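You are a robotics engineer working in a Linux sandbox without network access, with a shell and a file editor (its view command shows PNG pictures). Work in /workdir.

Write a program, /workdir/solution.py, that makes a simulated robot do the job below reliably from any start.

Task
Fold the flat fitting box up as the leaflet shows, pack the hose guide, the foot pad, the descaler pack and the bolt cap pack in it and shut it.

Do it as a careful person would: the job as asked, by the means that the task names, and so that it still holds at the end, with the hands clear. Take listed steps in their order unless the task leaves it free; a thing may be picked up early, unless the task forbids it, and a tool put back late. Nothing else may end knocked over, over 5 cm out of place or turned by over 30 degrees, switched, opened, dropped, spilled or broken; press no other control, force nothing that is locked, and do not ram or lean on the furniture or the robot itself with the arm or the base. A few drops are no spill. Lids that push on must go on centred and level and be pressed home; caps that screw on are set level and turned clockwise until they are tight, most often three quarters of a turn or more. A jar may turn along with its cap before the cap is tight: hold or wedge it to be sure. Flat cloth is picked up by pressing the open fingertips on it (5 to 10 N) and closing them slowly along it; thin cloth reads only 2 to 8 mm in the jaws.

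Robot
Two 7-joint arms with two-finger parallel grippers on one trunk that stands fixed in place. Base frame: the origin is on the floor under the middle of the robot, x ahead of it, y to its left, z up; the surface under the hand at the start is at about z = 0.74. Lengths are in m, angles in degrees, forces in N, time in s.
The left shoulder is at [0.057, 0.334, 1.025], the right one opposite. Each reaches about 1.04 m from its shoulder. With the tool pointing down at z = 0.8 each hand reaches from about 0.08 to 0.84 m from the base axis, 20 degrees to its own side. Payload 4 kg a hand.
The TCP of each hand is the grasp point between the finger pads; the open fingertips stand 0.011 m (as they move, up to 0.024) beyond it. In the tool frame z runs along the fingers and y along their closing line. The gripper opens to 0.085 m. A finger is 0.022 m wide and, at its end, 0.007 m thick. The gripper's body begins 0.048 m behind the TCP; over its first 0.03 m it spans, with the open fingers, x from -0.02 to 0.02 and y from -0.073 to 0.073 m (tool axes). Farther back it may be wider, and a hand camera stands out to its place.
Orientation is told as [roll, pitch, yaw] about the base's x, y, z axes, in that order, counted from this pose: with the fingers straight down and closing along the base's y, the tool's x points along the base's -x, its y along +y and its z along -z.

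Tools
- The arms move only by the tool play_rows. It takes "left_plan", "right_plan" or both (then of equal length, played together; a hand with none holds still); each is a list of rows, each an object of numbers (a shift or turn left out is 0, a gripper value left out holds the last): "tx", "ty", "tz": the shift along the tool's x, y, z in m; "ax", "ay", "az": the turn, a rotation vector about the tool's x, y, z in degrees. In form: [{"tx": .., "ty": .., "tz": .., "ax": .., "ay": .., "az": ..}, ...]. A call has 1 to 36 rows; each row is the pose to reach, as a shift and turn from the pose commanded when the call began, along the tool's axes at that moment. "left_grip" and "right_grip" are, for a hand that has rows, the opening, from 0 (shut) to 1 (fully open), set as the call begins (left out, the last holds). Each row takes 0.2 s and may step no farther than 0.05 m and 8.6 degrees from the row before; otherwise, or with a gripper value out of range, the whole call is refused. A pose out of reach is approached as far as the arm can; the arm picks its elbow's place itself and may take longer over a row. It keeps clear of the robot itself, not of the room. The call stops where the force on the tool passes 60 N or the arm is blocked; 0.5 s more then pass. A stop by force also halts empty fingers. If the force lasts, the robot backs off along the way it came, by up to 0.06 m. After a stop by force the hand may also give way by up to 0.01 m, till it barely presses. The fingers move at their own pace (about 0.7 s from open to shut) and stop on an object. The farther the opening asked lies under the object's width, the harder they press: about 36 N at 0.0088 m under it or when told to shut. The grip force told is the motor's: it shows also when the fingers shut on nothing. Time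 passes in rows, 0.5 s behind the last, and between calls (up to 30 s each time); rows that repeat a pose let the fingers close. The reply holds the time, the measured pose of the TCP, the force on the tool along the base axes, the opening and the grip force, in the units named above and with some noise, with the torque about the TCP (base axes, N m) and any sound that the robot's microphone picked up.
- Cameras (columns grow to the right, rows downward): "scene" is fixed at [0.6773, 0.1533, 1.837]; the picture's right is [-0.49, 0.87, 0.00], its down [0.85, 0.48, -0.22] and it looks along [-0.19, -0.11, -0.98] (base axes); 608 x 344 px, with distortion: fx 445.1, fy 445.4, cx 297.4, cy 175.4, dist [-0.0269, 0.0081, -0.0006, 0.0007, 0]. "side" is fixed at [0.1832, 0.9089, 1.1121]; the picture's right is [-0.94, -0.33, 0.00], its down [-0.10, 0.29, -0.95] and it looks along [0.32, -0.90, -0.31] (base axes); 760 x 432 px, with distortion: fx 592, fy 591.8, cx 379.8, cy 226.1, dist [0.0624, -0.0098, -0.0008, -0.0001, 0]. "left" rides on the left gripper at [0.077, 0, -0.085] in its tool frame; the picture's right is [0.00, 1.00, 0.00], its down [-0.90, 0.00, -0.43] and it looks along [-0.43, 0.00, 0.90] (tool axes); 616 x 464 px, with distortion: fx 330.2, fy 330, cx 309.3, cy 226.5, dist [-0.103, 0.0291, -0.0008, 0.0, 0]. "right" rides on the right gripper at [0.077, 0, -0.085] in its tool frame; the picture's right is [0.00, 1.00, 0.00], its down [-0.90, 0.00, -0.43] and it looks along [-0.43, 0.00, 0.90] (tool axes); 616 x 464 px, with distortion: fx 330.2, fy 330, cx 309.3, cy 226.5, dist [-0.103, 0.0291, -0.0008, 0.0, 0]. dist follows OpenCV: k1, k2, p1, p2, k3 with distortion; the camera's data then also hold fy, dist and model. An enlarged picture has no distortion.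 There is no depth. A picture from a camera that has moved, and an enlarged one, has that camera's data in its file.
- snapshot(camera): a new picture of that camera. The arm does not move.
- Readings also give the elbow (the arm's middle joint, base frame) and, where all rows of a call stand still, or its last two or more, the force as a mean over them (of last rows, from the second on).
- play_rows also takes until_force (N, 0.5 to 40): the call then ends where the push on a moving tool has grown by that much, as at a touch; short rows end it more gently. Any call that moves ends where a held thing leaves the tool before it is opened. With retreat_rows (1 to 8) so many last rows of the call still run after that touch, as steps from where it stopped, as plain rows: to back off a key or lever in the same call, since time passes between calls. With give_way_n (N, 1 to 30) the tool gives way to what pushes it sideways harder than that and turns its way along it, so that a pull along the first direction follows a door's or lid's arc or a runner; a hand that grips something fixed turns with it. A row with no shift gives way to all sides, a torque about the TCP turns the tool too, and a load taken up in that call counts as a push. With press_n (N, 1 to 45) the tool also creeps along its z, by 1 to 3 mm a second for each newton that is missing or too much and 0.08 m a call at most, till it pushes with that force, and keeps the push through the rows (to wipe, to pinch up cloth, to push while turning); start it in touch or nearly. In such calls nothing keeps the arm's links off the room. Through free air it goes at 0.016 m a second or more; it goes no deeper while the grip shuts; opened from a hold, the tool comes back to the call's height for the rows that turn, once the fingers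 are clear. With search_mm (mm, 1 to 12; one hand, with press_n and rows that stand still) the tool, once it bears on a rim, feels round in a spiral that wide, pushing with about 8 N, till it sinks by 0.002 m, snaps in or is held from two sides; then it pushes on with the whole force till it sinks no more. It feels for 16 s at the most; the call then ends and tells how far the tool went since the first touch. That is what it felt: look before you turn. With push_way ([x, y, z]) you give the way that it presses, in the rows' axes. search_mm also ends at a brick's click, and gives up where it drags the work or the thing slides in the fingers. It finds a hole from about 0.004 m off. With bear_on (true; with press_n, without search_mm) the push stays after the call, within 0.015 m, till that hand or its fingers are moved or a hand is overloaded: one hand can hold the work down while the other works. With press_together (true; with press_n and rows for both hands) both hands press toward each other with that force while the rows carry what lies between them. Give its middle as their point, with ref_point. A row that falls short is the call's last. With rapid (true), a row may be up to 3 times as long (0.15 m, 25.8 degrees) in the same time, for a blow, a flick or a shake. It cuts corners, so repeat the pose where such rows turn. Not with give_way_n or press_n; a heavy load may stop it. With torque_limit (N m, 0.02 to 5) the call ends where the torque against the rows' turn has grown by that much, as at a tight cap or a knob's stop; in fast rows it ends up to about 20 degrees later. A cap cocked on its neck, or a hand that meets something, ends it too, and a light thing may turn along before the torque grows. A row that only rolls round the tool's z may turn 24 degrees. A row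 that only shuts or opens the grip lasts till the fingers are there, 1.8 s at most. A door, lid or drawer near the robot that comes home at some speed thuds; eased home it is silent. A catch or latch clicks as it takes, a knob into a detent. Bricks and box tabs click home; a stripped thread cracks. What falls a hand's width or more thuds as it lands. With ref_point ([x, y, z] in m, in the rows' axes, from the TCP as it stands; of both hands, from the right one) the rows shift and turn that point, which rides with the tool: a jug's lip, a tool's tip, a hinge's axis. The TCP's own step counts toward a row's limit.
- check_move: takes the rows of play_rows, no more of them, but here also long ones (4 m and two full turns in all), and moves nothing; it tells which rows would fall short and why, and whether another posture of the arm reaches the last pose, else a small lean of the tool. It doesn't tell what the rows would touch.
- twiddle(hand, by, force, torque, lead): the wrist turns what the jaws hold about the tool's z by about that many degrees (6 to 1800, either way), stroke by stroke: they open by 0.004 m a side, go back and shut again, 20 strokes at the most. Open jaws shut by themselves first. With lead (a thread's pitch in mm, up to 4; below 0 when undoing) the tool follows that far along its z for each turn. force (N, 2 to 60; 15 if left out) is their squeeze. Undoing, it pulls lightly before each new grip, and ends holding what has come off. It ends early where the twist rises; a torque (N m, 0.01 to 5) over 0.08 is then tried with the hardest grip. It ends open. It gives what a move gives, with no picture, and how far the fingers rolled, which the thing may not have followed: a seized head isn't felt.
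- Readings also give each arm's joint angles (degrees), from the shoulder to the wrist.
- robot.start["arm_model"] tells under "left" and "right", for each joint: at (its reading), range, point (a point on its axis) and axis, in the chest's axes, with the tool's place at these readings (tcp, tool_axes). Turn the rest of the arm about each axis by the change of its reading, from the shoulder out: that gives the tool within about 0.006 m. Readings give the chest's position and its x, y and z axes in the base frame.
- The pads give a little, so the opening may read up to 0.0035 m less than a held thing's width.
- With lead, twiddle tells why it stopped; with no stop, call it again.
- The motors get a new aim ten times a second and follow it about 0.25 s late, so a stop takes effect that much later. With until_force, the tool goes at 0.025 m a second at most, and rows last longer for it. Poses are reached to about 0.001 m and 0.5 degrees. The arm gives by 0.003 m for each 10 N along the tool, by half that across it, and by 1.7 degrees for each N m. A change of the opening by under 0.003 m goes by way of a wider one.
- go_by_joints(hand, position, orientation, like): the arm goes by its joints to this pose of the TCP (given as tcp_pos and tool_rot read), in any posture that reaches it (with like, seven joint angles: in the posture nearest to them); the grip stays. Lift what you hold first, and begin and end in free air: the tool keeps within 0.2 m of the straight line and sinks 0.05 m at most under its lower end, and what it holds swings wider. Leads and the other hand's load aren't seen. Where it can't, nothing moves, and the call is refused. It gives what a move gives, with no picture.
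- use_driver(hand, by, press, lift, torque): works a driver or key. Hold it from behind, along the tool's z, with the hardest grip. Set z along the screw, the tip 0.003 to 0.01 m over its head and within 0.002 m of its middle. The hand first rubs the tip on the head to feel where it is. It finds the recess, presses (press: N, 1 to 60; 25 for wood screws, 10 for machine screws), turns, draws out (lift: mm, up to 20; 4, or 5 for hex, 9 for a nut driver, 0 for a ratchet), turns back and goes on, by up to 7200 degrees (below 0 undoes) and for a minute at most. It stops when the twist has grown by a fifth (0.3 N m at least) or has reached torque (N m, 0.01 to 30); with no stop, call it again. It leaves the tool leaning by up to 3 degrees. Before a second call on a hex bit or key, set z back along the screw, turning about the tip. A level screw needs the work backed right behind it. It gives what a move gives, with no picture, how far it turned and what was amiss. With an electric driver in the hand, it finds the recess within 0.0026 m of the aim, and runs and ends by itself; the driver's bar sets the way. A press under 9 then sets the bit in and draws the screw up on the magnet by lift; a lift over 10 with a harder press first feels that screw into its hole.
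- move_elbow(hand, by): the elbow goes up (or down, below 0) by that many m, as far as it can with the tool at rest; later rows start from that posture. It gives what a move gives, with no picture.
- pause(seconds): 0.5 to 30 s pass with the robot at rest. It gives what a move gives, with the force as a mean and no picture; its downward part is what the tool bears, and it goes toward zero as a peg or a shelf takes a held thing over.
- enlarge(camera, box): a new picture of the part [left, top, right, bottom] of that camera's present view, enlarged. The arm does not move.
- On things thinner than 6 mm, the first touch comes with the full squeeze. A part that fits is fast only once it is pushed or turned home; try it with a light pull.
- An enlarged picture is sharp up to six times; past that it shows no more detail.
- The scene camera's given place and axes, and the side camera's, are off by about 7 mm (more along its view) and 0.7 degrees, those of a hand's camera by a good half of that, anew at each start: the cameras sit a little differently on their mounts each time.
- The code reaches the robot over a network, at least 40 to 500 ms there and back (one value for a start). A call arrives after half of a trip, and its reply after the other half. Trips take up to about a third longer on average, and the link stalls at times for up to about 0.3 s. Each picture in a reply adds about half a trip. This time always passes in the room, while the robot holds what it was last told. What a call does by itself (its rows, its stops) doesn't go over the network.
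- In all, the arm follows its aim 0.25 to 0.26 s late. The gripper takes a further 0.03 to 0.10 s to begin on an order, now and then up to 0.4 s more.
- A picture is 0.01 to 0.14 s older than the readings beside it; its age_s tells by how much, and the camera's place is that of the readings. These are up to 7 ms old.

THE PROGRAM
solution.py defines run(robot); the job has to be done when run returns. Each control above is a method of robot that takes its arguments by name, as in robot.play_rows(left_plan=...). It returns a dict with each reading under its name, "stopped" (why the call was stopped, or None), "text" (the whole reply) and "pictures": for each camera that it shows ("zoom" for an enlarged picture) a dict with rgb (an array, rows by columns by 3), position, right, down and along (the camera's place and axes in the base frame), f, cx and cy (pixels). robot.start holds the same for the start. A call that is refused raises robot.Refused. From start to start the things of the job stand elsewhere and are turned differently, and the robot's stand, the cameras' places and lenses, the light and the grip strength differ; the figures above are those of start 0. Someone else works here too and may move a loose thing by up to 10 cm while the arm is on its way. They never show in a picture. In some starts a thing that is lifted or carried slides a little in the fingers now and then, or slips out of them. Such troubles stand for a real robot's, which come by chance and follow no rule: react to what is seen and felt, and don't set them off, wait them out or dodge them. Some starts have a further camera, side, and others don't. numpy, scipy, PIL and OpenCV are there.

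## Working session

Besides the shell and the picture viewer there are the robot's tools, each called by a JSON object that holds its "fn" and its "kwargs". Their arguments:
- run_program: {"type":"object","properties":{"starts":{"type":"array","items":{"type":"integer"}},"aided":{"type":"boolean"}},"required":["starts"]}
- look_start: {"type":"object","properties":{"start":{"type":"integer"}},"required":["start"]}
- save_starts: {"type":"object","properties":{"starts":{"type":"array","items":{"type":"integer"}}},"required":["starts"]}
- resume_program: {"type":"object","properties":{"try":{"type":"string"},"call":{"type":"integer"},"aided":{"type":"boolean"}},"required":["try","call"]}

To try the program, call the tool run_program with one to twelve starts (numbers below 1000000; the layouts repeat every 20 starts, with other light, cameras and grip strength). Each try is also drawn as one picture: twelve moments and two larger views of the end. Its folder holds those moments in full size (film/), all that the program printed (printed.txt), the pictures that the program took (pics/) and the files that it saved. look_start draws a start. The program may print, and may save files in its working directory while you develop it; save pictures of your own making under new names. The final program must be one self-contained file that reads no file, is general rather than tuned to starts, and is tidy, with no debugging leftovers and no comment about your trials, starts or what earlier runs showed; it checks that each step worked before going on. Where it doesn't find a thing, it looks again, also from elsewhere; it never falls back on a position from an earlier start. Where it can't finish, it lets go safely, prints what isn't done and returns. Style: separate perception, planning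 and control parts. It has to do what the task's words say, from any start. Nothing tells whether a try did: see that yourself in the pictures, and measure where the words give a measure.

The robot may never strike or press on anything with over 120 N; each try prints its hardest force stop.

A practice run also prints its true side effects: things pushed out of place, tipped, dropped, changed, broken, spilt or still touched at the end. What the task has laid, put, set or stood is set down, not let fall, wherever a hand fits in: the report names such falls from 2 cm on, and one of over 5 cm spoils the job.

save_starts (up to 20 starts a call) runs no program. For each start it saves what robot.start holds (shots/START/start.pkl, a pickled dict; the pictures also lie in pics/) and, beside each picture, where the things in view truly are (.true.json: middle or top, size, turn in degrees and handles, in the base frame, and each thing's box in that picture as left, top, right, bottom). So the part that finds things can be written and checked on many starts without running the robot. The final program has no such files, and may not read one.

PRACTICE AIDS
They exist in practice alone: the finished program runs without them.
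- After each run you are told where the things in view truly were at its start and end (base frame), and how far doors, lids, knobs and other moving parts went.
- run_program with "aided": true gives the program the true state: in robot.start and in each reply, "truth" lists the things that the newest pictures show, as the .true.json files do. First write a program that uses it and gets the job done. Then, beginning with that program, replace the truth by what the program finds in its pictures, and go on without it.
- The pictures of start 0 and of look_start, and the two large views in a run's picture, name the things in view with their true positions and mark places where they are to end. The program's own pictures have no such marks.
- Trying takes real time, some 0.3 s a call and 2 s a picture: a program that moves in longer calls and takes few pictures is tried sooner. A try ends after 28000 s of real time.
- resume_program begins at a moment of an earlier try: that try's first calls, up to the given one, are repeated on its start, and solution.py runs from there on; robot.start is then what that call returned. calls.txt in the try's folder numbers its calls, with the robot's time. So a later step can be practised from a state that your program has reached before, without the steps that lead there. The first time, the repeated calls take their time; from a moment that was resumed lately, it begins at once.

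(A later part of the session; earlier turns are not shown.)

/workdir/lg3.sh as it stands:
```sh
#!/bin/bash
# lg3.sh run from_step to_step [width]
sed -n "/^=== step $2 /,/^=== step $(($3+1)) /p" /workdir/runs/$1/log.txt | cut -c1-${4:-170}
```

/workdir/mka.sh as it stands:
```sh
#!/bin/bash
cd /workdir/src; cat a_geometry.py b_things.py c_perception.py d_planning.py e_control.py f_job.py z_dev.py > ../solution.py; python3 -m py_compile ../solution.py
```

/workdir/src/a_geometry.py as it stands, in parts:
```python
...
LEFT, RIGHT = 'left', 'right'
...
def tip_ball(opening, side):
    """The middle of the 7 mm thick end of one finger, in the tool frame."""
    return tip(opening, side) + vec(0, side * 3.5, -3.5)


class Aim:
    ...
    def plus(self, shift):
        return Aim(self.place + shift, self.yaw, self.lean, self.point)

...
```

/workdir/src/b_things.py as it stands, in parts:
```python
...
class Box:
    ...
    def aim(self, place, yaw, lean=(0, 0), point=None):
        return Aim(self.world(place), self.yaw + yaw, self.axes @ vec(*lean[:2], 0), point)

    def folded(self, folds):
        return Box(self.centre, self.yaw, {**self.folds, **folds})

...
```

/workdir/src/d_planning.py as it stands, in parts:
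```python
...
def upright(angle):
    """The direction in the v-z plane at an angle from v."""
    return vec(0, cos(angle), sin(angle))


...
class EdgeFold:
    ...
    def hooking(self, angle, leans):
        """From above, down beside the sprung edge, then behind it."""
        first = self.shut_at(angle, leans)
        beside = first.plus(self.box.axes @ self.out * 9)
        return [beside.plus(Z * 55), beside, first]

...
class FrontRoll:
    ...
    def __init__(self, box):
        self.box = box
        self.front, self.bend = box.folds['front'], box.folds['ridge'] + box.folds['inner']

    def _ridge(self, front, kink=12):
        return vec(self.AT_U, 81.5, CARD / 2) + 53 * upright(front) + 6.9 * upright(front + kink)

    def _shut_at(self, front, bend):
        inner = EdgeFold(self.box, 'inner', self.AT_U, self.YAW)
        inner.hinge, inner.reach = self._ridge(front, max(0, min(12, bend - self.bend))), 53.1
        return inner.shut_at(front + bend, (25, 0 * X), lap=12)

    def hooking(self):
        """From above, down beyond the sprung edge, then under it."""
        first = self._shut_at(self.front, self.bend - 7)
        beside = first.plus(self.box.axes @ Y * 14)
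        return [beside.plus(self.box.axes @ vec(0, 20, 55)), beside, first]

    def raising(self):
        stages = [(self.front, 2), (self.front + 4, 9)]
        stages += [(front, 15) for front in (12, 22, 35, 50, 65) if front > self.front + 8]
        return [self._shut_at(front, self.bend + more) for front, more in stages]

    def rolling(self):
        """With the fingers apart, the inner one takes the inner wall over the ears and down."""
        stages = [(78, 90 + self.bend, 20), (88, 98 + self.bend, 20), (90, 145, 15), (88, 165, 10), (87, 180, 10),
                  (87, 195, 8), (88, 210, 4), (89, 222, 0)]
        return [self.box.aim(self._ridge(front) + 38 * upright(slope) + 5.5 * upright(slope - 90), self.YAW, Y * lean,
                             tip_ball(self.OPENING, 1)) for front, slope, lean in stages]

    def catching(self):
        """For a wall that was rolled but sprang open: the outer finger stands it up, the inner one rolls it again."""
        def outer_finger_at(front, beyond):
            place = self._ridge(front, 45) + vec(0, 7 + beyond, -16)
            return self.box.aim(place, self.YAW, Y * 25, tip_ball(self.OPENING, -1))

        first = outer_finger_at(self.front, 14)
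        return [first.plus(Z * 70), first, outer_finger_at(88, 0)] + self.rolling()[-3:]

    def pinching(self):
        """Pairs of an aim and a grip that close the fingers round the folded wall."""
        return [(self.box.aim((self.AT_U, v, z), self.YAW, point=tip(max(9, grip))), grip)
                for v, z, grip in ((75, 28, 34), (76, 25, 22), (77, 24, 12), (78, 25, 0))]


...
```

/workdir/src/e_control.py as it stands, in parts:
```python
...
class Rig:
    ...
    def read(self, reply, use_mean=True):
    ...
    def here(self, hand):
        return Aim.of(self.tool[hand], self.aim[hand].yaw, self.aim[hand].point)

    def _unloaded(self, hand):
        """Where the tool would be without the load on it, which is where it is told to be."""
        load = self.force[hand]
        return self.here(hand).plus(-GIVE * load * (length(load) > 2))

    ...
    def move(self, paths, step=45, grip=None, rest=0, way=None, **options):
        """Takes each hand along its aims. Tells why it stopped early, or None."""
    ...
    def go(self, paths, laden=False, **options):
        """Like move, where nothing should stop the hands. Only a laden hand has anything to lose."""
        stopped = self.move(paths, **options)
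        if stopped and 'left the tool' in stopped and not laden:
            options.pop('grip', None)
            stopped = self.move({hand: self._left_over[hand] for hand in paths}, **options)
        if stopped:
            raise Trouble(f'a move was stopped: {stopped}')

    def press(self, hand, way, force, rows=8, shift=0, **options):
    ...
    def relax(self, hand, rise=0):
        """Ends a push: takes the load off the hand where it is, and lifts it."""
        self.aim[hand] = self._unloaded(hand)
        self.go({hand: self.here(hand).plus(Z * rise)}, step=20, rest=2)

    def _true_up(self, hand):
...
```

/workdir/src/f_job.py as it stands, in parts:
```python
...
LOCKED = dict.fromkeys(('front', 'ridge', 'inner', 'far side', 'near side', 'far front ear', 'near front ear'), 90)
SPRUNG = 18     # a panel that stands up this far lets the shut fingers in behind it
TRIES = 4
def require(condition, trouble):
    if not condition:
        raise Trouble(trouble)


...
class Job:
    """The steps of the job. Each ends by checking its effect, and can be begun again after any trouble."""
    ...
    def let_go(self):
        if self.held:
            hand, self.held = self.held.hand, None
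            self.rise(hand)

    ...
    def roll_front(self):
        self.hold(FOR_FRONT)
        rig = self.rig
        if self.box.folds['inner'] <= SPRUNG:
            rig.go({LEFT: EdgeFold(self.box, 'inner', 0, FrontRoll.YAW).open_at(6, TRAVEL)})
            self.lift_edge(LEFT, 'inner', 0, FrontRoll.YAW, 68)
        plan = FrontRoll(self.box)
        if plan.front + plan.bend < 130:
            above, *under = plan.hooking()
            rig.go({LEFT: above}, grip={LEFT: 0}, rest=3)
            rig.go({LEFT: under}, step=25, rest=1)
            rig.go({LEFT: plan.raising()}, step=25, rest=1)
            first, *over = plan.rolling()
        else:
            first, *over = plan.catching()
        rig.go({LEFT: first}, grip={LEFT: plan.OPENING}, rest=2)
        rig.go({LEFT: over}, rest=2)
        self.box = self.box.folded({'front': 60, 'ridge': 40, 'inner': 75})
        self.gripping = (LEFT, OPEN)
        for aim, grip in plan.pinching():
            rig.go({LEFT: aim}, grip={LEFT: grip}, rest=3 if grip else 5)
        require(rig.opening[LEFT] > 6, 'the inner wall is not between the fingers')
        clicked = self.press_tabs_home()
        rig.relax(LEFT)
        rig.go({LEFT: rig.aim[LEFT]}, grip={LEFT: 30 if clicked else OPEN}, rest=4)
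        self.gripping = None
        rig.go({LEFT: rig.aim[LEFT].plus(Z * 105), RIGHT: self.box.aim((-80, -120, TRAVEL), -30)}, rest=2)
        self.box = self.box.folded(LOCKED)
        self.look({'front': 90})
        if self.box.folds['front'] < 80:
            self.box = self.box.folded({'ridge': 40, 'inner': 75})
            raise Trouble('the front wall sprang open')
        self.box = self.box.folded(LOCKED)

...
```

```bash
cd /workdir; python3 - <<'E'
p='/workdir/src/e_control.py';s=open(p).read()
s=s.replace('''        if stopped and 'left the tool' in stopped and not laden:
            options.pop('grip', None)
            stopped = self.move({hand: self._left_over[hand] for hand in paths}, **options)
''','''        options.pop('grip', None)
        for _ in range(6):
            if stopped and 'left the tool' in stopped and not laden:
                stopped = self.move({hand: self._left_over[hand] for hand in paths}, **options)
''')
s=s.replace('''        self.aim[hand] = self._unloaded(hand)
        self.go({hand: self.here(hand).plus(Z * rise)}, step=20, rest=2)
''','''        aim = self.aim[hand]
        self.aim[hand] = aim.plus(Z * (self._unloaded(hand).place - aim.place)[2])
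        self.go({hand: self.here(hand).plus(Z * rise)}, step=20, rest=2)
''')
open(p,'w').write(s)

p='/workdir/src/d_planning.py';s=open(p).read()
a=s.index("    def raising(self):");b=s.index("    def pinching(self):")
s=s[:a]+'''    def raising(self):
        if self.creased:
            return [self._shut_at(self.front + 3, self.bend + 4), self._shut_at(self.front + 10, self.bend + 15)]
        stages = [(self.front, 2), (self.front + 4, 9)]
        stages += [(front, 15) for front in (12, 22, 35, 50, 65) if front > self.front + 8]
        return [self._shut_at(front, self.bend + more) for front, more in stages]

    def rolling(self):
        """With the fingers apart, the inner one takes the inner wall over the ears and down.

        An inner wall that was creased before no longer pulls the front wall upright; the outer finger does that.
        """
        if self.creased:
            stages = [(self.front + 10, self.front + self.bend + 27, 25), (55, 160, 25), (58, 176, 25), (72, 180, 25),
                      (90, 184, 22), (98, 195, 14), (96, 210, 6)]
        else:
            stages = [(78, 90 + self.bend, 20), (88, 98 + self.bend, 20), (90, 145, 15), (88, 165, 10), (87, 180, 10),
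                      (87, 195, 8), (88, 210, 4)]
        return [self.box.aim(self._ridge(front) + 38 * upright(slope) + 5.5 * upright(slope - 90), self.YAW, Y * lean,
                             tip_ball(self.OPENING, 1)) for front, slope, lean in stages + [(89, 222, 0)]]

'''+s[b:]
s=s.replace('''box.folds['ridge'] + box.folds['inner']
''','''box.folds['ridge'] + box.folds['inner']
        self.creased = self.bend > 52
''')
open(p,'w').write(s)

p='/workdir/src/f_job.py';s=open(p).read()
a=s.index("        if plan.front + plan.bend < 130:");b=s.index("        rig.go({LEFT: first}, grip")
s=s[:a]+'''        above, *under = plan.hooking()
        rig.go({LEFT: above}, grip={LEFT: 0}, rest=3)
        rig.go({LEFT: under}, step=25, rest=1)
        rig.go({LEFT: plan.raising()}, step=25, rest=1)
        first, *over = plan.rolling()
'''+s[b:]
s=s.replace("self.box = self.box.folded({'front': 60, 'ridge': 40, 'inner': 75})","self.box = self.box.folded(UNROLLED)")
s=s.replace("self.box.folded({'ridge': 40, 'inner': 75})","self.box.folded(UNROLLED)")
s=s.replace("SPRUNG = 18 ","UNROLLED = {'front': 45, 'ridge': 12, 'inner': 68}\nSPRUNG = 18 ")
s=s.replace("require(rig.opening[LEFT] > 6, 'the inner wall is not between the fingers')","require(6 < rig.opening[LEFT] < 20, 'the rolled wall is not between the fingers')")
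s=s.replace("self.box.folds['inner'] <= SPRUNG:","self.box.folds['ridge'] + self.box.folds['inner'] <= SPRUNG:")
open(p,'w').write(s)
E
./mka.sh; cat > hack.py <<'E'
_p=Job.press_tabs_home
def _q(s):
    if s.retries==0: s.let_go(); return False
    return _p(s)
Job.press_tabs_home=_q
E
echo "042_start38 7 7" > resume.txt
```

```text
(no output)
```

{"fn": "resume_program", "kwargs": {"try": "042_start38", "call": 125, "aided": true}}

```text
start 38: the program ran to its end; ended at 321 s after 64 calls; force stops 0; side effects: none; picture: runs/043_start38/film.png
truly, at the start (base frame, m): flat fitting box middle [0.44, 0.061, 0.75], turned -178.0 degrees; hose guide middle [0.409, 0.297, 0.757], turned 141.0 degrees; flat fitting box inside top [0.44, 0.059, 0.752], turned -178.0 degrees; foot pad middle [0.33, 0.402, 0.757], turned 122.0 degrees; descaler pack middle [0.417, -0.439, 0.757], turned 119.0 degrees; bolt cap pack middle [0.37, -0.353, 0.757], turned 125.0 degrees; flat fitting box lid flap middle [0.453, -0.249, 0.75], turned to 0.0 degrees (shut 90.0, open 0.0); flat fitting box lid middle [0.449, -0.15, 0.75], turned to 0.0 degrees (shut 90.0, open 0.0); flat fitting box left lid wing middle [0.554, -0.149, 0.75], turned to 0.0 degrees (shut 90.0, open 0.0); flat fitting box inner wall middle [0.432, 0.228, 0.75], turned to -0.0 degrees (shut 90.0, open 0.0); flat fitting box wall top middle [0.434, 0.199, 0.75], turned to -0.0 degrees (shut 90.0, open 0.0); flat fitting box left front ear middle [0.55, 0.173, 0.75], turned to -0.0 degrees (shut 90.0, open 0.0); flat fitting box front wall middle [0.435, 0.169, 0.75], turned to -0.0 degrees (shut 90.0, open 0.0); flat fitting box right lid wing middle [0.344, -0.158, 0.75], turned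 to 0.0 degrees (shut 90.0, open 0.0); flat fitting box back wall middle [0.444, -0.047, 0.75], turned to -0.0 degrees (shut 90.0, open 0.0); flat fitting box left back ear middle [0.56, -0.042, 0.75], turned to 0.0 degrees (shut 90.0, open 0.0)
truly, at the end (base frame, m): flat fitting box middle [0.439, 0.064, 0.75], turned -176.0 degrees; hose guide middle [0.404, 0.311, 0.757], turned 147.0 degrees; flat fitting box inside top [0.439, 0.062, 0.752], turned -176.0 degrees; foot pad middle [0.33, 0.402, 0.757], turned 122.0 degrees; descaler pack middle [0.417, -0.439, 0.757], turned 119.0 degrees; bolt cap pack middle [0.37, -0.353, 0.757], turned 125.0 degrees; flat fitting box wall top middle [0.434, 0.142, 0.803], turned to 93.1 degrees (shut 90.0, open 0.0); flat fitting box left front ear middle [0.493, 0.146, 0.777], turned to 89.6 degrees (shut 90.0, open 0.0); flat fitting box front wall middle [0.434, 0.146, 0.777], turned to 89.5 degrees (shut 90.0, open 0.0); flat fitting box inner wall middle [0.434, 0.138, 0.777], turned to 86.1 degrees (shut 90.0, open 0.0); flat fitting box right back ear middle [0.384, -0.016, 0.777], turned to 92.9 degrees (shut 90.0, open 0.0); flat fitting box left side middle [0.527, 0.07, 0.777], turned to 90.8 degrees (shut 90.0, open 0.0); flat fitting box right front ear middle [0.375, 0.138, 0.777], turned to 89.6 degrees (shut 90.0, open 0.0); flat fitting box back wall middle [0.446, -0.044, 0.751], turned to 0.1 degrees (shut 90.0, open 0.0); flat fitting box right side middle [0.35, 0.058, 0.777], turned to 90.8 degrees (shut 90.0, open 0.0); flat fitting box right lid wing middle [0.348, -0.157, 0.751], turned to 0.0 degrees (shut 90.0, open 0.0)
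truly, parts that move: flat fitting box lid flap turns from 90 (shut) to 0 (open) degrees: 0 at the start, 0 to 0 on the way, 0 at the end; flat fitting box lid turns from 90 (shut) to 0 (open) degrees: 0 at the start, -0.3 to 0 on the way, -0.2 at the end; flat fitting box left lid wing turns from 90 (shut) to 0 (open) degrees: 0 at the start, 0 to 0 on the way, 0 at the end; flat fitting box inner wall turns from 90 (shut) to 0 (open) degrees: -0 at the start, -0 to 137.9 on the way, 86.1 at the end; flat fitting box wall top turns from 90 (shut) to 0 (open) degrees: -0 at the start, -0 to 95 on the way, 93.1 at the end; flat fitting box left front ear turns from 90 (shut) to 0 (open) degrees: -0 at the start, -78.5 to 147.3 on the way, 89.6 at the end; flat fitting box front wall turns from 90 (shut) to 0 (open) degrees: -0 at the start, -0.2 to 90.6 on the way, 89.5 at the end; flat fitting box right lid wing turns from 90 (shut) to 0 (open) degrees: 0 at the start, 0 to 0 on the way, 0 at the end
Trouble in "roll the front wall": the edge of the inner did not come up
```

```bash
cd /workdir; ./lg3.sh 043_start38 7 7 150 | grep -v "withdraw\|hold:"
```

```text
=== step 7 roll the front wall after call 125
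126 219s roll_front:1310 | l [-1.1 197.4 125.3] F[0.1 -0.9 0.3] w0
127 220s lift_edge:1226 | l [-0.5 197. 76.4] F[0.2 0.1 -0.2] w85
128 222s lift_edge:1227 | l [-1.1 197.3 3.8] F[0.4 -1.9 3.9] w86
129 224s lift_edge:1228 | l [-1.1 197.5 3.7] F[-0. -2. 2.7] w86
130 227s lift_edge:1229 | l [-1.6 133.7 3.7] F[-0. -0.3 0. ] w85
131 229s lift_edge:1230 | l [-1.9 100.7 48.9] F[0.1 -0.1 0. ] w85
132 232s lift_edge:1231 | l [-0.2 199.4 75.8] F[-0.1 -0.1 0.3] w85
  LOOK 0 lift_edge:1232 [438.8 63.4 749.4] 3.9 ag 1.00 inner=0 | err [-0.2 0.4 0.4] -0.1 tilt 0 inner=0
PRINT Trouble in "roll the front wall": the edge of the inner did not come up
140 244s view_from:1137 | l [0.3 111.3 240.4] F[0.1 -0.3 0.3] w85 | r [-0.4 -272.5 240.3] F[0. -0.3 0.3] w0
  LOOK 1 look_afresh:1141 [438.2 63.1 749.4] 4.1 ag 1.00 front=1 inner=-0 ridge=-0 | err [0.2 0.1 0.4] 0.1 tilt 0 front=0 ridge=-0 inner=0
154 264s roll_front:1310 | l [-2.2 197.5 124.2] F[-0.2 0.1 -1. ] w85
155 266s lift_edge:1226 | l [-2. 197.5 73.4] F[-0.1 0. -0.4] w85
156 268s lift_edge:1227 | l [0.9 197.4 5.3] F[0.1 -0.8 -0.5] w85
157 270s lift_edge:1228 | l [0.9 196.8 0. ] F[-0.3 -0.3 4.2] w86
158 273s lift_edge:1229 | l [1.2 191.2 -0. ] F[0.4 12.9 4.6] w86
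159 275s lift_edge:1230 | l [1.1 153.1 49.2] F[-0.7 5.9 10.9] w86
160 277s lift_edge:1231 | l [-1.1 200.2 76.1] F[-0.1 0.2 -0.1] w85
  LOOK 4 lift_edge:1232 [438.8 63.2 749.4] 4.0 ag 1.00 inner=32 | err [0.8 0.2 0.4] -0.0 tilt 0 inner=31
164 281s roll_front:1314 | l [53.8 221.4 66.3] F[0.1 0.2 0. ] w0
165 282s roll_front:1315 | l [51.9 188.7 10. ] F[0.4 0.8 -0.8] w0
166 285s roll_front:1316 | l [51.4 96.3 97.2] F[-0.8 1.9 0.1] w0
167 286s roll_front:1318 | l [51.6 78.6 96.2] F[-0.5 1.8 0.6] w46
168 288s roll_front:1319 | l [52.2 46.7 43.7] F[0.6 -3.6 6. ] w47
169 290s roll_front:1323 | l [52.2 69.4 37.3] F[-2.5 -4.9 16.5] w40
170 291s roll_front:1323 | l [52.3 68.8 34.1] F[-1.7 -6.8 16.6] w38
     >> stopped in row 2 (left hand): the held thing left the tool; the commanded pose is now the measured one
171 292s roll_front:1323 | l [51.5 72.5 24.8] F[0.3 1. -0.4] w21
172 294s roll_front:1323 | l [51.8 73.7 24.9] F[-1.3 -3.7 0.6] w18
173 296s roll_front:1323 | l [51.7 75.6 24.9] F[-1. -3. 0.1] w15
174 299s press_tabs_home:1341 | l [53.3 78.5 16.3] F[-2.1 2.9 13.4] w9
175 300s rise:1200 | r [-1.7 -36.3 24.7] F[-0. -0. 0.] w0
176 302s rise:1201 | r [-1.1 -36.8 123.8] F[0.1 0.6 -0.2] w0
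177 305s press_tabs_home:1345 | r [-50.1 75.5 69. ] F[0.5 0.2 -0.6] w0
178 306s press_tabs_home:1348 | r [-49.2 75.9 60.1] F[-2.4 -4.7 16.7] w0
     >> heard: click, click
179 308s press_tabs_home:1348 | r [-49.3 76.1 58.1] F[-3.3 -7.1 24.2] w0
180 310s press_tabs_home:1348 | r [-48.6 76.4 56.5] F[-6.4 -10.3 34.3] w0
181 312s press_tabs_home:1348 | r [-48.4 77.2 56.1] F[-7.2 -13.1 45.6] w0
182 314s rise:1200 | r [-48.1 77. 75.4] F[-0.2 -0.5 0.3] w0
183 315s rise:1201 | r [-48.1 77.2 126.6] F[-0.6 0.2 -1.5] w0
184 317s roll_front:1326 | l [54.5 78.2 14.4] F[-0.1 0.1 0.4] w10
185 319s roll_front:1327 | l [54.5 78.1 14.4] F[-0.1 0.1 -0. ] w30
186 321s roll_front:1329 | l [55.4 78.1 119.5] F[-0.2 0. 0.4] w30 | r [-80.2 -119.1 124.2] F[-0.2 -0.7 0.1] w0
  LOOK 5 roll_front:1331 [438.3 64.1 749.4] 3.6 ag 1.00 front=89 | err [-0.7 0.1 0.4] -0.4 tilt 0 front=90
```

```bash
cd /workdir; ls; cat hack.py resume.txt; wc -l src/*; cat mka.sh mkf.sh sm.sh lg3.sh
```

```text
__pycache__
dev
geo.py
hack.py
last.sh
lay.py
lg.sh
lg2.sh
lg3.sh
lk.py
mk.sh
mka.sh
mkf.sh
mont.py
ortho_items.py
pics
resume.txt
runs
shots
sm.sh
solution.py
src
start0
_p=Job.press_tabs_home
def _q(s):
    if s.retries==0: s.let_go(); return False
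    return _p(s)
Job.press_tabs_home=_q
042_start38 7 7
  126 src/a_geometry.py
  115 src/b_things.py
   45 src/c_aided.py
  379 src/c_perception.py
  276 src/d_planning.py
  155 src/e_control.py
  425 src/f_job.py
  106 src/z_dev.py
 1627 total
#!/bin/bash
cd /workdir/src; cat a_geometry.py b_things.py c_perception.py d_planning.py e_control.py f_job.py z_dev.py > ../solution.py; python3 -m py_compile ../solution.py
#!/bin/bash
cd /workdir/src; cat a_geometry.py b_things.py c_perception.py d_planning.py e_control.py f_job.py > ../solution.py; python3 -m py_compile ../solution.py
#!/bin/bash
# sm.sh runprefix : troubles and notable lines
for d in /workdir/runs/$1*; do echo "## $(basename $d) $(grep -oE '^[0-9]+ [0-9]+s' $d/log.txt | tail -1)"; grep -E "PRINT|MOVED|LOST|NONE|REFUSED|Error|${2:-xxxx}" $d/log.txt | cut -c1-200; done
#!/bin/bash
# lg3.sh run from_step to_step [width]
sed -n "/^=== step $2 /,/^=== step $(($3+1)) /p" /workdir/runs/$1/log.txt | cut -c1-${4:-170}
```

```bash
cd /workdir; cat src/f_job.py
```

```text
# ======================================================================== the job

# Where a hand bears down to keep the box in place, and where the other one waits meanwhile.
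Hold = namedtuple('Hold', 'hand place yaw lean force waiting')

FOR_FAR_SIDE = Hold(RIGHT, (0, -45, CARD), 0, 35, 42, ((90, 50, TRAVEL), 90))
FOR_NEAR_SIDE = Hold(LEFT, (0, 45, CARD), 180, 35, 42, ((-90, -50, TRAVEL), -90))
FOR_FRONT = Hold(RIGHT, (0, -35, CARD), 0, 30, 40, ((60, 130, TRAVEL), 15, Y * 15))
FOR_LID_EDGES = Hold(LEFT, (0, -170, CARD), 180, 35, 42, ((60, -290, TRAVEL), -90))
FOR_RAISING = Hold(LEFT, (50, 73.5, 56), 180, 40, 30, ((0, -350, TRAVEL), -180, -Y * 40))
FOR_SHUTTING = Hold(LEFT, (50, 73.5, 56), 180, 40, 30, ((-35, -380, 190), -35, -Y * 30))

# Places and yaws of the left and the right hand for looking at the whole table.
SURVEY = ((((-20, 90, 280), 15), ((-20, -270, 280), -15)),
          (((0, 130, 260), 180), ((0, -270, 240), -180)),
          (((0, 215, 270), 90), ((0, -360, 270), -90)),
          (((0, 110, 240), 90), ((0, -270, 240), -90)))

LOCKED = dict.fromkeys(('front', 'ridge', 'inner', 'far side', 'near side', 'far front ear', 'near front ear'), 90)
UNROLLED = {'front': 45, 'ridge': 12, 'inner': 68}
SPRUNG = 18     # a panel that stands up this far lets the shut fingers in behind it
TRIES = 4


def require(condition, trouble):
    if not condition:
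        raise Trouble(trouble)


def springs_back_to(crease):
    return 0.62 * crease - 4


class Job:
    """The steps of the job. Each ends by checking its effect, and can be begun again after any trouble."""

    def __init__(self, robot):
        self.robot, self.rig = robot, Rig(robot)
        self.reach, self.eyes = Reach(self.rig.shoulder), Eyes(robot, self.rig)
        self.box, self.spots = None, {}
        self.held, self.gripping, self.retries = None, None, 0

    def steps(self):
        """Each step's name, what does it, and the panels that it moves."""
        steps = [('find the blank', self.survey, ())]
        for su, hold in ((FAR, FOR_FAR_SIDE), (NEAR, FOR_NEAR_SIDE)):
            panels = [f'{END[su]} {panel}' for panel in ('side', 'front ear', 'back ear')]
            steps.append((f'fold the {panels[0]}', partial(self.fold_side, su, hold), panels))
        for su, sv, which in ((NEAR, -1, 'back'), (FAR, -1, 'back'), (FAR, 1, 'front'), (NEAR, 1, 'front')):
            panels = [f'{END[su]} side', f'{END[su]} {which} ear']
            steps.append((f'fold the {panels[1]}', partial(self.fold_ear, su, sv, *panels), panels))
        steps.append(('roll the front wall', self.roll_front, ('front', 'inner', 'ridge')))
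        for name in ('far wing', 'near wing', 'flap'):
            steps.append((f'fold the {name}', partial(self.fold_lid_edge, name), (name,)))
        steps.append(('raise the lid', self.raise_lid, ('back', 'lid', 'flap')))
        steps += [(f'pack the {name}', partial(self.pack, name), ()) for name in PARTS]
        return steps + [('shut the lid', self.shut_lid, ('back', 'lid', 'flap'))]

    def attempt(self, what, step, panels):
        """Does a step; after trouble, lets go, looks afresh and begins it again. Tells whether it got done."""
        for self.retries in range(TRIES):
            try:
                if self.retries and self.box:
                    self.look_afresh(panels)
                step()
                return True
            except (Trouble, self.robot.Refused) as trouble:
                print(f'Trouble in "{what}": {trouble}')
                self.withdraw()
        return False

    # ------------------------------------------------------------------ looking

    def look(self, expected=None):
        """Brings the box up to date; `expected` gives the panels that have moved, with their likely angles."""
        expected = expected or {}
        box = self.box.folded(expected)
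        self.box = self.eyes.track(box, self.eyes.views_of(box), list(expected))

    def travel(self, aims, **options):
        """Takes hands to aims in the free air."""
        self.rig.go({hand: way_over(self.rig.aim[hand], aim, self.box) for hand, aim in aims.items()}, **options)

    def view_from(self, poses):
        self.travel({hand: self.box.aim(*pose) for hand, pose in zip(HANDS, poses)}, rest=2)
        return self.eyes.snapshots(*HANDS, SCENE)

    def look_afresh(self, panels):
        self.box = self.eyes.track(self.box, self.view_from(SURVEY[-1]), panels)

    def survey(self):
        rig, eyes = self.rig, self.eyes
        self.box = None if self.retries else eyes.find_blank(eyes.first_views)
        for hand in HANDS:
            aside = OWN_SIDE[hand] * 260 + (0.5 * self.box.centre[1] if self.box else 0)
            rig.take_posture(hand, Aim((400, aside, 1050), OWN_SIDE[hand] * 45), (0, 15, -10, 90, 5, 75, 110))
        self.box = self.box or eyes.find_blank(eyes.snapshots(*HANDS, SCENE))
        require(self.box, 'the blank is not to be seen')
        views = [view for poses in SURVEY for view in self.view_from(poses)]
        self.box = eyes.calibrate(self.box, views, height_doubt=10)
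        self.box = eyes.calibrate(self.feel_height(), views, height_doubt=0.01)
        self.spots = eyes.find_parts(PARTS, views, self.box)

    def feel_height(self):
        """The box at the height that a touch on its lid tells."""
        rig, box = self.rig, self.box
        rig.go({RIGHT: [box.aim((0, -190, height), -90) for height in (TRAVEL, 25)]}, grip={RIGHT: 0}, rest=1)
        require(rig.move({RIGHT: box.aim((0, -190, -20), -90)}, until_force=3), 'the blank is not to be felt')
        rig.pause(0.5)
        height = rig.where(RIGHT)[2] - CARD
        rig.go({RIGHT: box.aim((0, -190, TRAVEL), -90)}, rest=1)
        return Box((*box.centre[:2], height), box.yaw)

    # ------------------------------------------------------------------ holding and letting go

    def hold(self, hold):
        """Bears down on the box with the shut fingers of one hand, while the other one gets ready."""
        if self.held is hold:
            return
        self.let_go()
        rig, hand, other = self.rig, hold.hand, HANDS[hold.hand == LEFT]

        def over(height):
            return self.box.aim(vec(*hold.place) + Z * height, hold.yaw, Y * OWN_SIDE[hand] * hold.lean)

        for _ in range(3):
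            above = over(TRAVEL - hold.place[2])
            self.travel({hand: above, other: self.box.aim(*hold.waiting)}, grip={hand: 0}, rest=2)
            self.look()
            if gap(above.frame, over(TRAVEL - hold.place[2]).frame)[0] < 15:
                break
        rig.go({hand: [over(50), over(10)]}, step=30, rest=1)
        self.held = hold
        rig.press(hand, -Z, hold.force, bear_on=True)
        rig.press(hand, -Z, hold.force, rows=5, shift=0.6 * rig.force[hand] * (1, 1, 0), bear_on=True)
        self.look()
        miss = self.box.local(rig.where(hand)) - hold.place
        require(length(miss[:2]) < 15 and abs(miss[2]) < 8 and rig.force[hand][2] > hold.force / 2,
                'the hand does not bear on the box')

    def let_go(self):
        if self.held:
            hand, self.held = self.held.hand, None
            self.rise(hand)

    def rise(self, hand):
        rig = self.rig
        rig.relax(hand, 18)
        rig.go({hand: rig.aim[hand].plus(Z * max(0, TRAVEL - self.box.local(rig.aim[hand].place)[2]))})

    def withdraw(self):
        """Sets down what a hand still grips, and draws both hands back along their fingers."""
        rig = self.rig
        try:
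            if self.gripping:
                hand, opening = self.gripping
                rig.move({hand: rig.aim[hand].plus(-Z * self.box.local(rig.where(hand))[2])}, until_force=3)
                rig.move({hand: rig.aim[hand]}, grip={hand: opening}, rest=4)
            for hand in HANDS if self.box else ():
                height = self.box.local(rig.where(hand))[2]
                if height < TRAVEL + 40:
                    rig.relax(hand)
                    back = rig.aim[hand].plus(-rig.aim[hand].axes[:, 2] * np.clip(TRAVEL - height, 50, 100))
                    rig.move({hand: [back, back.plus(Z * 40)]}, step=20, rest=2)
        except (Trouble, self.robot.Refused) as trouble:
            print(f'Trouble in letting go: {trouble}')
        self.held = self.gripping = None

    # ------------------------------------------------------------------ sides, wings and flap

    def lift_edge(self, hand, name, along, yaw, top=62):
        """Presses an open finger against a flat panel's edge and takes the edge up."""
        rig, plan = self.rig, EdgeFold(self.box, name, along, yaw)
        rig.go({hand: plan.open_at(6, 75)}, grip={hand: OPEN}, rest=2)
        rig.go({hand: plan.open_at(6, 4)}, step=25, rest=1)
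        rig.press(hand, -Z, 3, rows=7)
        rig.press(hand, self.box.axes @ -plan.out, 13, rows=12)
        rig.go({hand: plan.lifting(rig.aim[hand], top)}, rest=2)
        rig.go({hand: plan.letting_go()}, step=15, rest=2)
        self.look({name: springs_back_to(top)})
        require(self.box.folds[name] > SPRUNG, f'the edge of the {name} did not come up')

    def crease(self, hand, name, along, yaw, goal):
        """Takes a sprung panel over to the angle `goal` with the shut fingers, and keeps it there a while."""
        rig, plan = self.rig, EdgeFold(self.box, name, along, yaw)
        start = self.box.folds[name] - 9
        sideways = np.abs(np.cross(plan.out, Z)) * (OWN_SIDE[hand] if plan.out[0] else -1)
        options = [(out, sideways * aside) for out, aside in ((8, 0), (4, 0), (4, 10), (0, 10), (0, 20), (-4, 22))]
        leans = self.reach.choose(hand, options, lambda option: plan.hooking(start, option))
        above, *behind = plan.hooking(start, leans)
        rig.go({hand: above}, grip={hand: 0}, rest=3)
        angle = min(135, goal)
        rig.go({hand: behind + [plan.shut_at(a, leans) for a in np.linspace(start, angle, 14)[1:]]}, step=25, rest=1)
        for _ in range(8):
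            short = goal - plan.angle_at(rig.where(hand), leans)
            if short < 1.5 or length(rig.force[hand]) > 28:
                break
            angle += min(12, 1.4 * short)
            rig.go({hand: plan.shut_at(angle, leans)}, rest=1)
        rig.pause(4)
        rig.go({hand: [plan.shut_at(a, leans) for a in (140, 120, 100, 85) if a < goal]
                + [plan.shut_at(75, leans).plus(Z * 45)]})
        rig.go({hand: self.box.aim(plan.hinge - plan.out * 25 + Z * TRAVEL, yaw)}, rest=2)

    def fold_edge(self, hand, name, along, yaw, goal, least, pushed_along=()):
        """Folds a panel until it stays at the angle `least` or more."""
        if self.box.folds[name] >= least:
            return
        if self.box.folds[name] <= SPRUNG:
            self.lift_edge(hand, name, along, yaw)
        else:
            goal += 3 * self.retries
        self.crease(hand, name, along, yaw, goal)
        self.look({name: springs_back_to(goal), **dict(pushed_along)})
        require(self.box.folds[name] >= least, f'the {name} springs back too far')

    def fold_side(self, su, hold):
        self.hold(hold)
        ears = {f'{END[su]} {which} ear': -42 for which in ('front', 'back')}
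        self.fold_edge(LEFT if su == FAR else RIGHT, f'{END[su]} side', su * 35, su * 90, 159, 86, ears)

    def fold_lid_edge(self, name):
        self.hold(FOR_LID_EDGES)
        if name == 'flap':
            self.rig.go({RIGHT: self.box.aim((0, -320, TRAVEL), -180)})
            self.fold_edge(RIGHT, name, 0, -180, 100, 50)
        else:
            self.rig.go({RIGHT: self.box.aim((60 * PANELS[name].out[0], -280, TRAVEL), -90)})
            self.fold_edge(RIGHT, name, -245, -90, 153, 84)

    # ------------------------------------------------------------------ ears

    def fold_ear(self, su, sv, side, name):
        hand, hold, goal, least = (LEFT, FOR_FRONT, 150, 79) if sv > 0 else (RIGHT, FOR_NEAR_SIDE, 163, 86)
        if self.box.folds[name] >= least:
            return
        self.hold(hold)
        rig, start, goal = self.rig, self.box.folds[name] - 14, goal + 3 * self.retries

        def sweep(lean):
            return ear_sweep(self.box, su, sv, self.box.folds[side], 15 * sv, lean)

        behind = sweep(self.reach.choose(hand, (15, 20, 25, 30), lambda lean: [sweep(lean)(start)]))
        rig.go({hand: [behind(start, TRAVEL - 10), behind(start, 65)]}, grip={hand: 0}, rest=2)
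        rig.go({hand: [behind(a) for a in np.linspace(start, goal, 20)]}, step=25, rest=2)
        rig.pause(3)
        rig.go({hand: [behind(goal - 25), behind(goal - 50), behind(goal - 65, 10), behind(goal - 70, 60),
                       behind(goal - 70, 100)]}, rest=2)
        self.look({side: 89, name: 89})
        require(self.box.folds[name] >= least, f'the {name} springs back too far')

    # ------------------------------------------------------------------ the front wall

    def roll_front(self):
        self.hold(FOR_FRONT)
        rig = self.rig
        if self.box.folds['ridge'] + self.box.folds['inner'] <= SPRUNG:
            rig.go({LEFT: EdgeFold(self.box, 'inner', 0, FrontRoll.YAW).open_at(6, TRAVEL)})
            self.lift_edge(LEFT, 'inner', 0, FrontRoll.YAW, 68)
        plan = FrontRoll(self.box)
        above, *under = plan.hooking()
        rig.go({LEFT: above}, grip={LEFT: 0}, rest=3)
        rig.go({LEFT: under}, step=25, rest=1)
        rig.go({LEFT: plan.raising()}, step=25, rest=1)
        first, *over = plan.rolling()
        rig.go({LEFT: first}, grip={LEFT: plan.OPENING}, rest=2)
        rig.go({LEFT: over}, rest=2)
        self.box = self.box.folded(UNROLLED)
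        self.gripping = (LEFT, OPEN)
        for aim, grip in plan.pinching():
            rig.go({LEFT: aim}, grip={LEFT: grip}, rest=3 if grip else 5)
        require(6 < rig.opening[LEFT] < 20, 'the rolled wall is not between the fingers')
        clicked = self.press_tabs_home()
        rig.relax(LEFT)
        rig.go({LEFT: rig.aim[LEFT]}, grip={LEFT: 30 if clicked else OPEN}, rest=4)
        self.gripping = None
        rig.go({LEFT: rig.aim[LEFT].plus(Z * 105), RIGHT: self.box.aim((-80, -120, TRAVEL), -30)}, rest=2)
        self.box = self.box.folded(LOCKED)
        self.look({'front': 90})
        if self.box.folds['front'] < 80:
            self.box = self.box.folded(UNROLLED)
            raise Trouble('the front wall sprang open')
        self.box = self.box.folded(LOCKED)

    def press_tabs_home(self):
        """While the left hand pinches the rolled wall, the right one presses on its top. Tells if the tabs clicked."""
        rig = self.rig
        rig.heard = ''
        rig.press(LEFT, -Z, 22, bear_on=True)
        self.let_go()
        for inward, lean in ((3, (-12, -20)), (5.5, (-6, -24)), (1, (-12, -12))):
            v = self.box.local(rig.where(LEFT))[1] - inward
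            rig.go({RIGHT: [self.box.aim((-60, 20, 115), 0, (-12, -22))]
                    + [self.box.aim((-52, v, height), 0, lean) for height in (100, 70)]}, rest=2)
            for force in (15, 25, 35, 45):
                rig.press(RIGHT, -Z, force, rows=6)
            self.rise(RIGHT)
            if 'click' in rig.heard:
                return True
        return False

    # ------------------------------------------------------------------ the lid

    def raise_lid(self):
        rig = self.rig
        if self.box.folds['back'] + self.box.folds['lid'] > 25:
            return
        self.hold(FOR_RAISING)
        under, up, away = lid_raising(self.box, self.box.folds['flap'])
        rig.go({RIGHT: under}, step=25, rest=1)
        rig.go({RIGHT: up}, step=25, rest=1)
        rig.pause(2)
        rig.go({RIGHT: away + [self.box.aim((0, -380, 170), -180)]}, step=30, rest=2)
        self.let_go()
        self.box = self.box.folded({'lid': 5})
        self.look({'back': 38, 'lid': 5, 'flap': self.box.folds['flap']})
        require(self.box.folds['back'] + self.box.folds['lid'] > 25, 'the lid fell back')

    def shut_lid(self):
        rig = self.rig
        if self.box.folds['back'] + self.box.folds['lid'] < 160:
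            self.tuck_flap()
        plan = LidClosing(self.box, self.box.folds['flap'])
        rig.go({RIGHT: [plan.on_top(height) for height in (TRAVEL, 95, 76)]}, step=12, grip={RIGHT: 0}, rest=1)
        if self.held:
            rig.go({LEFT: [rig.here(LEFT), rig.here(LEFT).plus(self.box.axes @ vec(0, 50, 70))]}, step=20, rest=2)
            self.held = None
        rig.go({RIGHT: plan.on_top(63 - self.retries)}, step=8, rest=4)
        rig.go({RIGHT: plan.on_top(TRAVEL)})
        rig.go({LEFT: self.box.aim((0, 190, 160), 180), RIGHT: self.box.aim((0, -190, 160), -180)}, rest=2)
        self.box = self.box.folded({'back': 89, 'flap': 88})
        self.look({'lid': 91})
        require(self.box.folds['lid'] > 86, 'the lid is not down')

    def tuck_flap(self):
        """Brings the lid over, and steers its flap in behind the front wall."""
        rig = self.rig
        self.hold(FOR_SHUTTING)
        plan = LidClosing(self.box, self.box.folds['flap'])
        rig.go({RIGHT: plan.behind(180 - self.box.folds['back'] - self.box.folds['lid'])}, step=30, grip={RIGHT: 0})
        rig.go({RIGHT: plan.standing_up()}, step=25, rest=1)
        rig.go({RIGHT: plan.coming_over()}, step=20, rest=1)
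        rig.go({RIGHT: plan.tucking(self.reach.choose(RIGHT, (8, 4, 0, -4, -8), plan.tucking))}, step=12, rest=1)
        rig.go({RIGHT: rig.aim[RIGHT].plus(self.box.axes @ vec(0, 14, 4))}, step=20, rest=1)
        rig.go({RIGHT: [rig.aim[RIGHT].plus(Z * 50), plan.on_top(TRAVEL)]}, rest=2)
        self.box = self.box.folded({'back': 88, 'flap': 92})
        self.look({'lid': 82})
        require(self.box.folds['lid'] > 72, 'the flap did not stay in')

    # ------------------------------------------------------------------ packing

    def grasp(self, name, hand):
        others = [placed(PARTS[other], spot) for other, spot in self.spots.items() if spot and other != name]
        return grasp_for(name, hand, self.spots[name], self.box, np.vstack([self.box.rim(5), *others]))

    def hover_over(self, name):
        """Brings a hand over a part and finds it from there. Gives the hand and its grasp."""
        if not self.spots[name]:
            views = [view for poses in SURVEY[::-1][:1 + self.retries] + SURVEY[2:3] for view in self.view_from(poses)]
            self.spots.update(self.eyes.find_parts([name], views, self.box))
        for _ in range(3):
            before = self.spots[name]
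            require(before, f'the {name} is not to be seen')
            u, v, _ = self.box.local(before.centre)
            hand = LEFT if v > 81 or (v > -81 and u > -89 and PARTS[name].slot[0] > 0) else RIGHT
            other, grasp = HANDS[hand == LEFT], self.grasp(name, hand)
            if hand == LEFT and self.box.local(self.rig.aim[other].place)[1] > -200:
                self.travel({other: self.box.aim((0, -380, 170), -90)})
            if hand == RIGHT and self.box.local(self.rig.aim[other].place)[1] < 200:
                self.travel({other: self.box.aim((0, 220, 170), 90)})
            self.travel({hand: grasp.aim.plus(Z * TRAVEL)}, grip={hand: grasp.opening}, rest=2)
            self.spots[name] = self.eyes.find_part(name, hand, before.centre, self.box, 110)
            if self.spots[name] and gap(self.grasp(name, hand).aim.frame, grasp.aim.frame)[0] < 20:
                return hand, self.grasp(name, hand)
        raise Trouble(f'the {name} does not stay put')

    def pack(self, name):
        rig, part = self.rig, PARTS[name]
        hand, grasp = self.hover_over(name)
        spot = self.spots[name]
        rig.go({hand: [grasp.aim.plus(Z * height) for height in (TRAVEL, 62)]}, grip={hand: grasp.opening})
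        rig.go({hand: grasp.aim.plus(Z * 18)}, step=20, rest=1)
        rig.move({hand: grasp.aim}, until_force=8)
        require(rig.where(hand)[2] < grasp.aim.place[2] + 5, f'the fingers do not get down beside the {name}')
        self.gripping = (hand, grasp.opening)
        rig.go({hand: rig.aim[hand]}, grip={hand: part.width - 12}, rest=4)
        require(abs(rig.opening[hand] - part.width) < 6, f'the fingers missed the {name}')
        try:
            self.carry_in(name, hand, spot, grasp.aim)
        finally:
            place = self.box.local(rig.where(hand))
            self.spots[name] = Spot(self.box.world((*place[:2], 0)), spot.yaw + rig.aim[hand].yaw - grasp.aim.yaw)
            if rig.opening[hand] < part.width - 6:
                self.gripping = None
        goal = rig.aim[hand]
        rig.go({hand: goal}, grip={hand: part.width + 7}, rest=3)
        self.gripping = None
        rig.go({hand: [goal.plus(Z * 25), goal.plus(Z * TRAVEL)]}, step=25, rest=2)
        self.spots[name] = spot = self.eyes.find_part(name, hand, goal.place, self.box, 40)
        require(spot and length(self.box.local(spot.centre)[:2] - part.slot) < 14, f'the {name} is not in its place')

    def carry_in(self, name, hand, spot, grip):
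        """Takes a gripped part into the box and down until the floor bears it."""
        rig = self.rig
        rig.go({hand: grip.plus(Z * (CARRY_LOW - GRIP_HEIGHT))}, laden=True, step=20)
        way = way_to_box(hand, rig.aim[hand], setting_down(name, hand, spot, grip, self.box), self.box)
        rig.go({hand: way}, laden=True, step=35, rest=2)
        self.look()
        goal = setting_down(name, hand, spot, grip, self.box)
        height = rig.aim[hand].place[2] - goal.place[2]
        rig.go({hand: [goal.plus(Z * min(60, height)), goal.plus(Z * 22)]}, laden=True, step=20, rest=1)
        rig.move({hand: goal.plus(-Z * 4)}, until_force=2.5)
        require(rig.opening[hand] > PARTS[name].width - 6, f'the {name} slipped out of the fingers')


def run(robot):
    job = Job(robot)
    steps = job.steps()
    while steps and job.attempt(*steps[0]):
        steps.pop(0)
    if steps:
        print('Not done: ' + '; '.join(what for what, _, _ in steps) + '.')
    else:
        print('The box is folded, packed and shut.')
```

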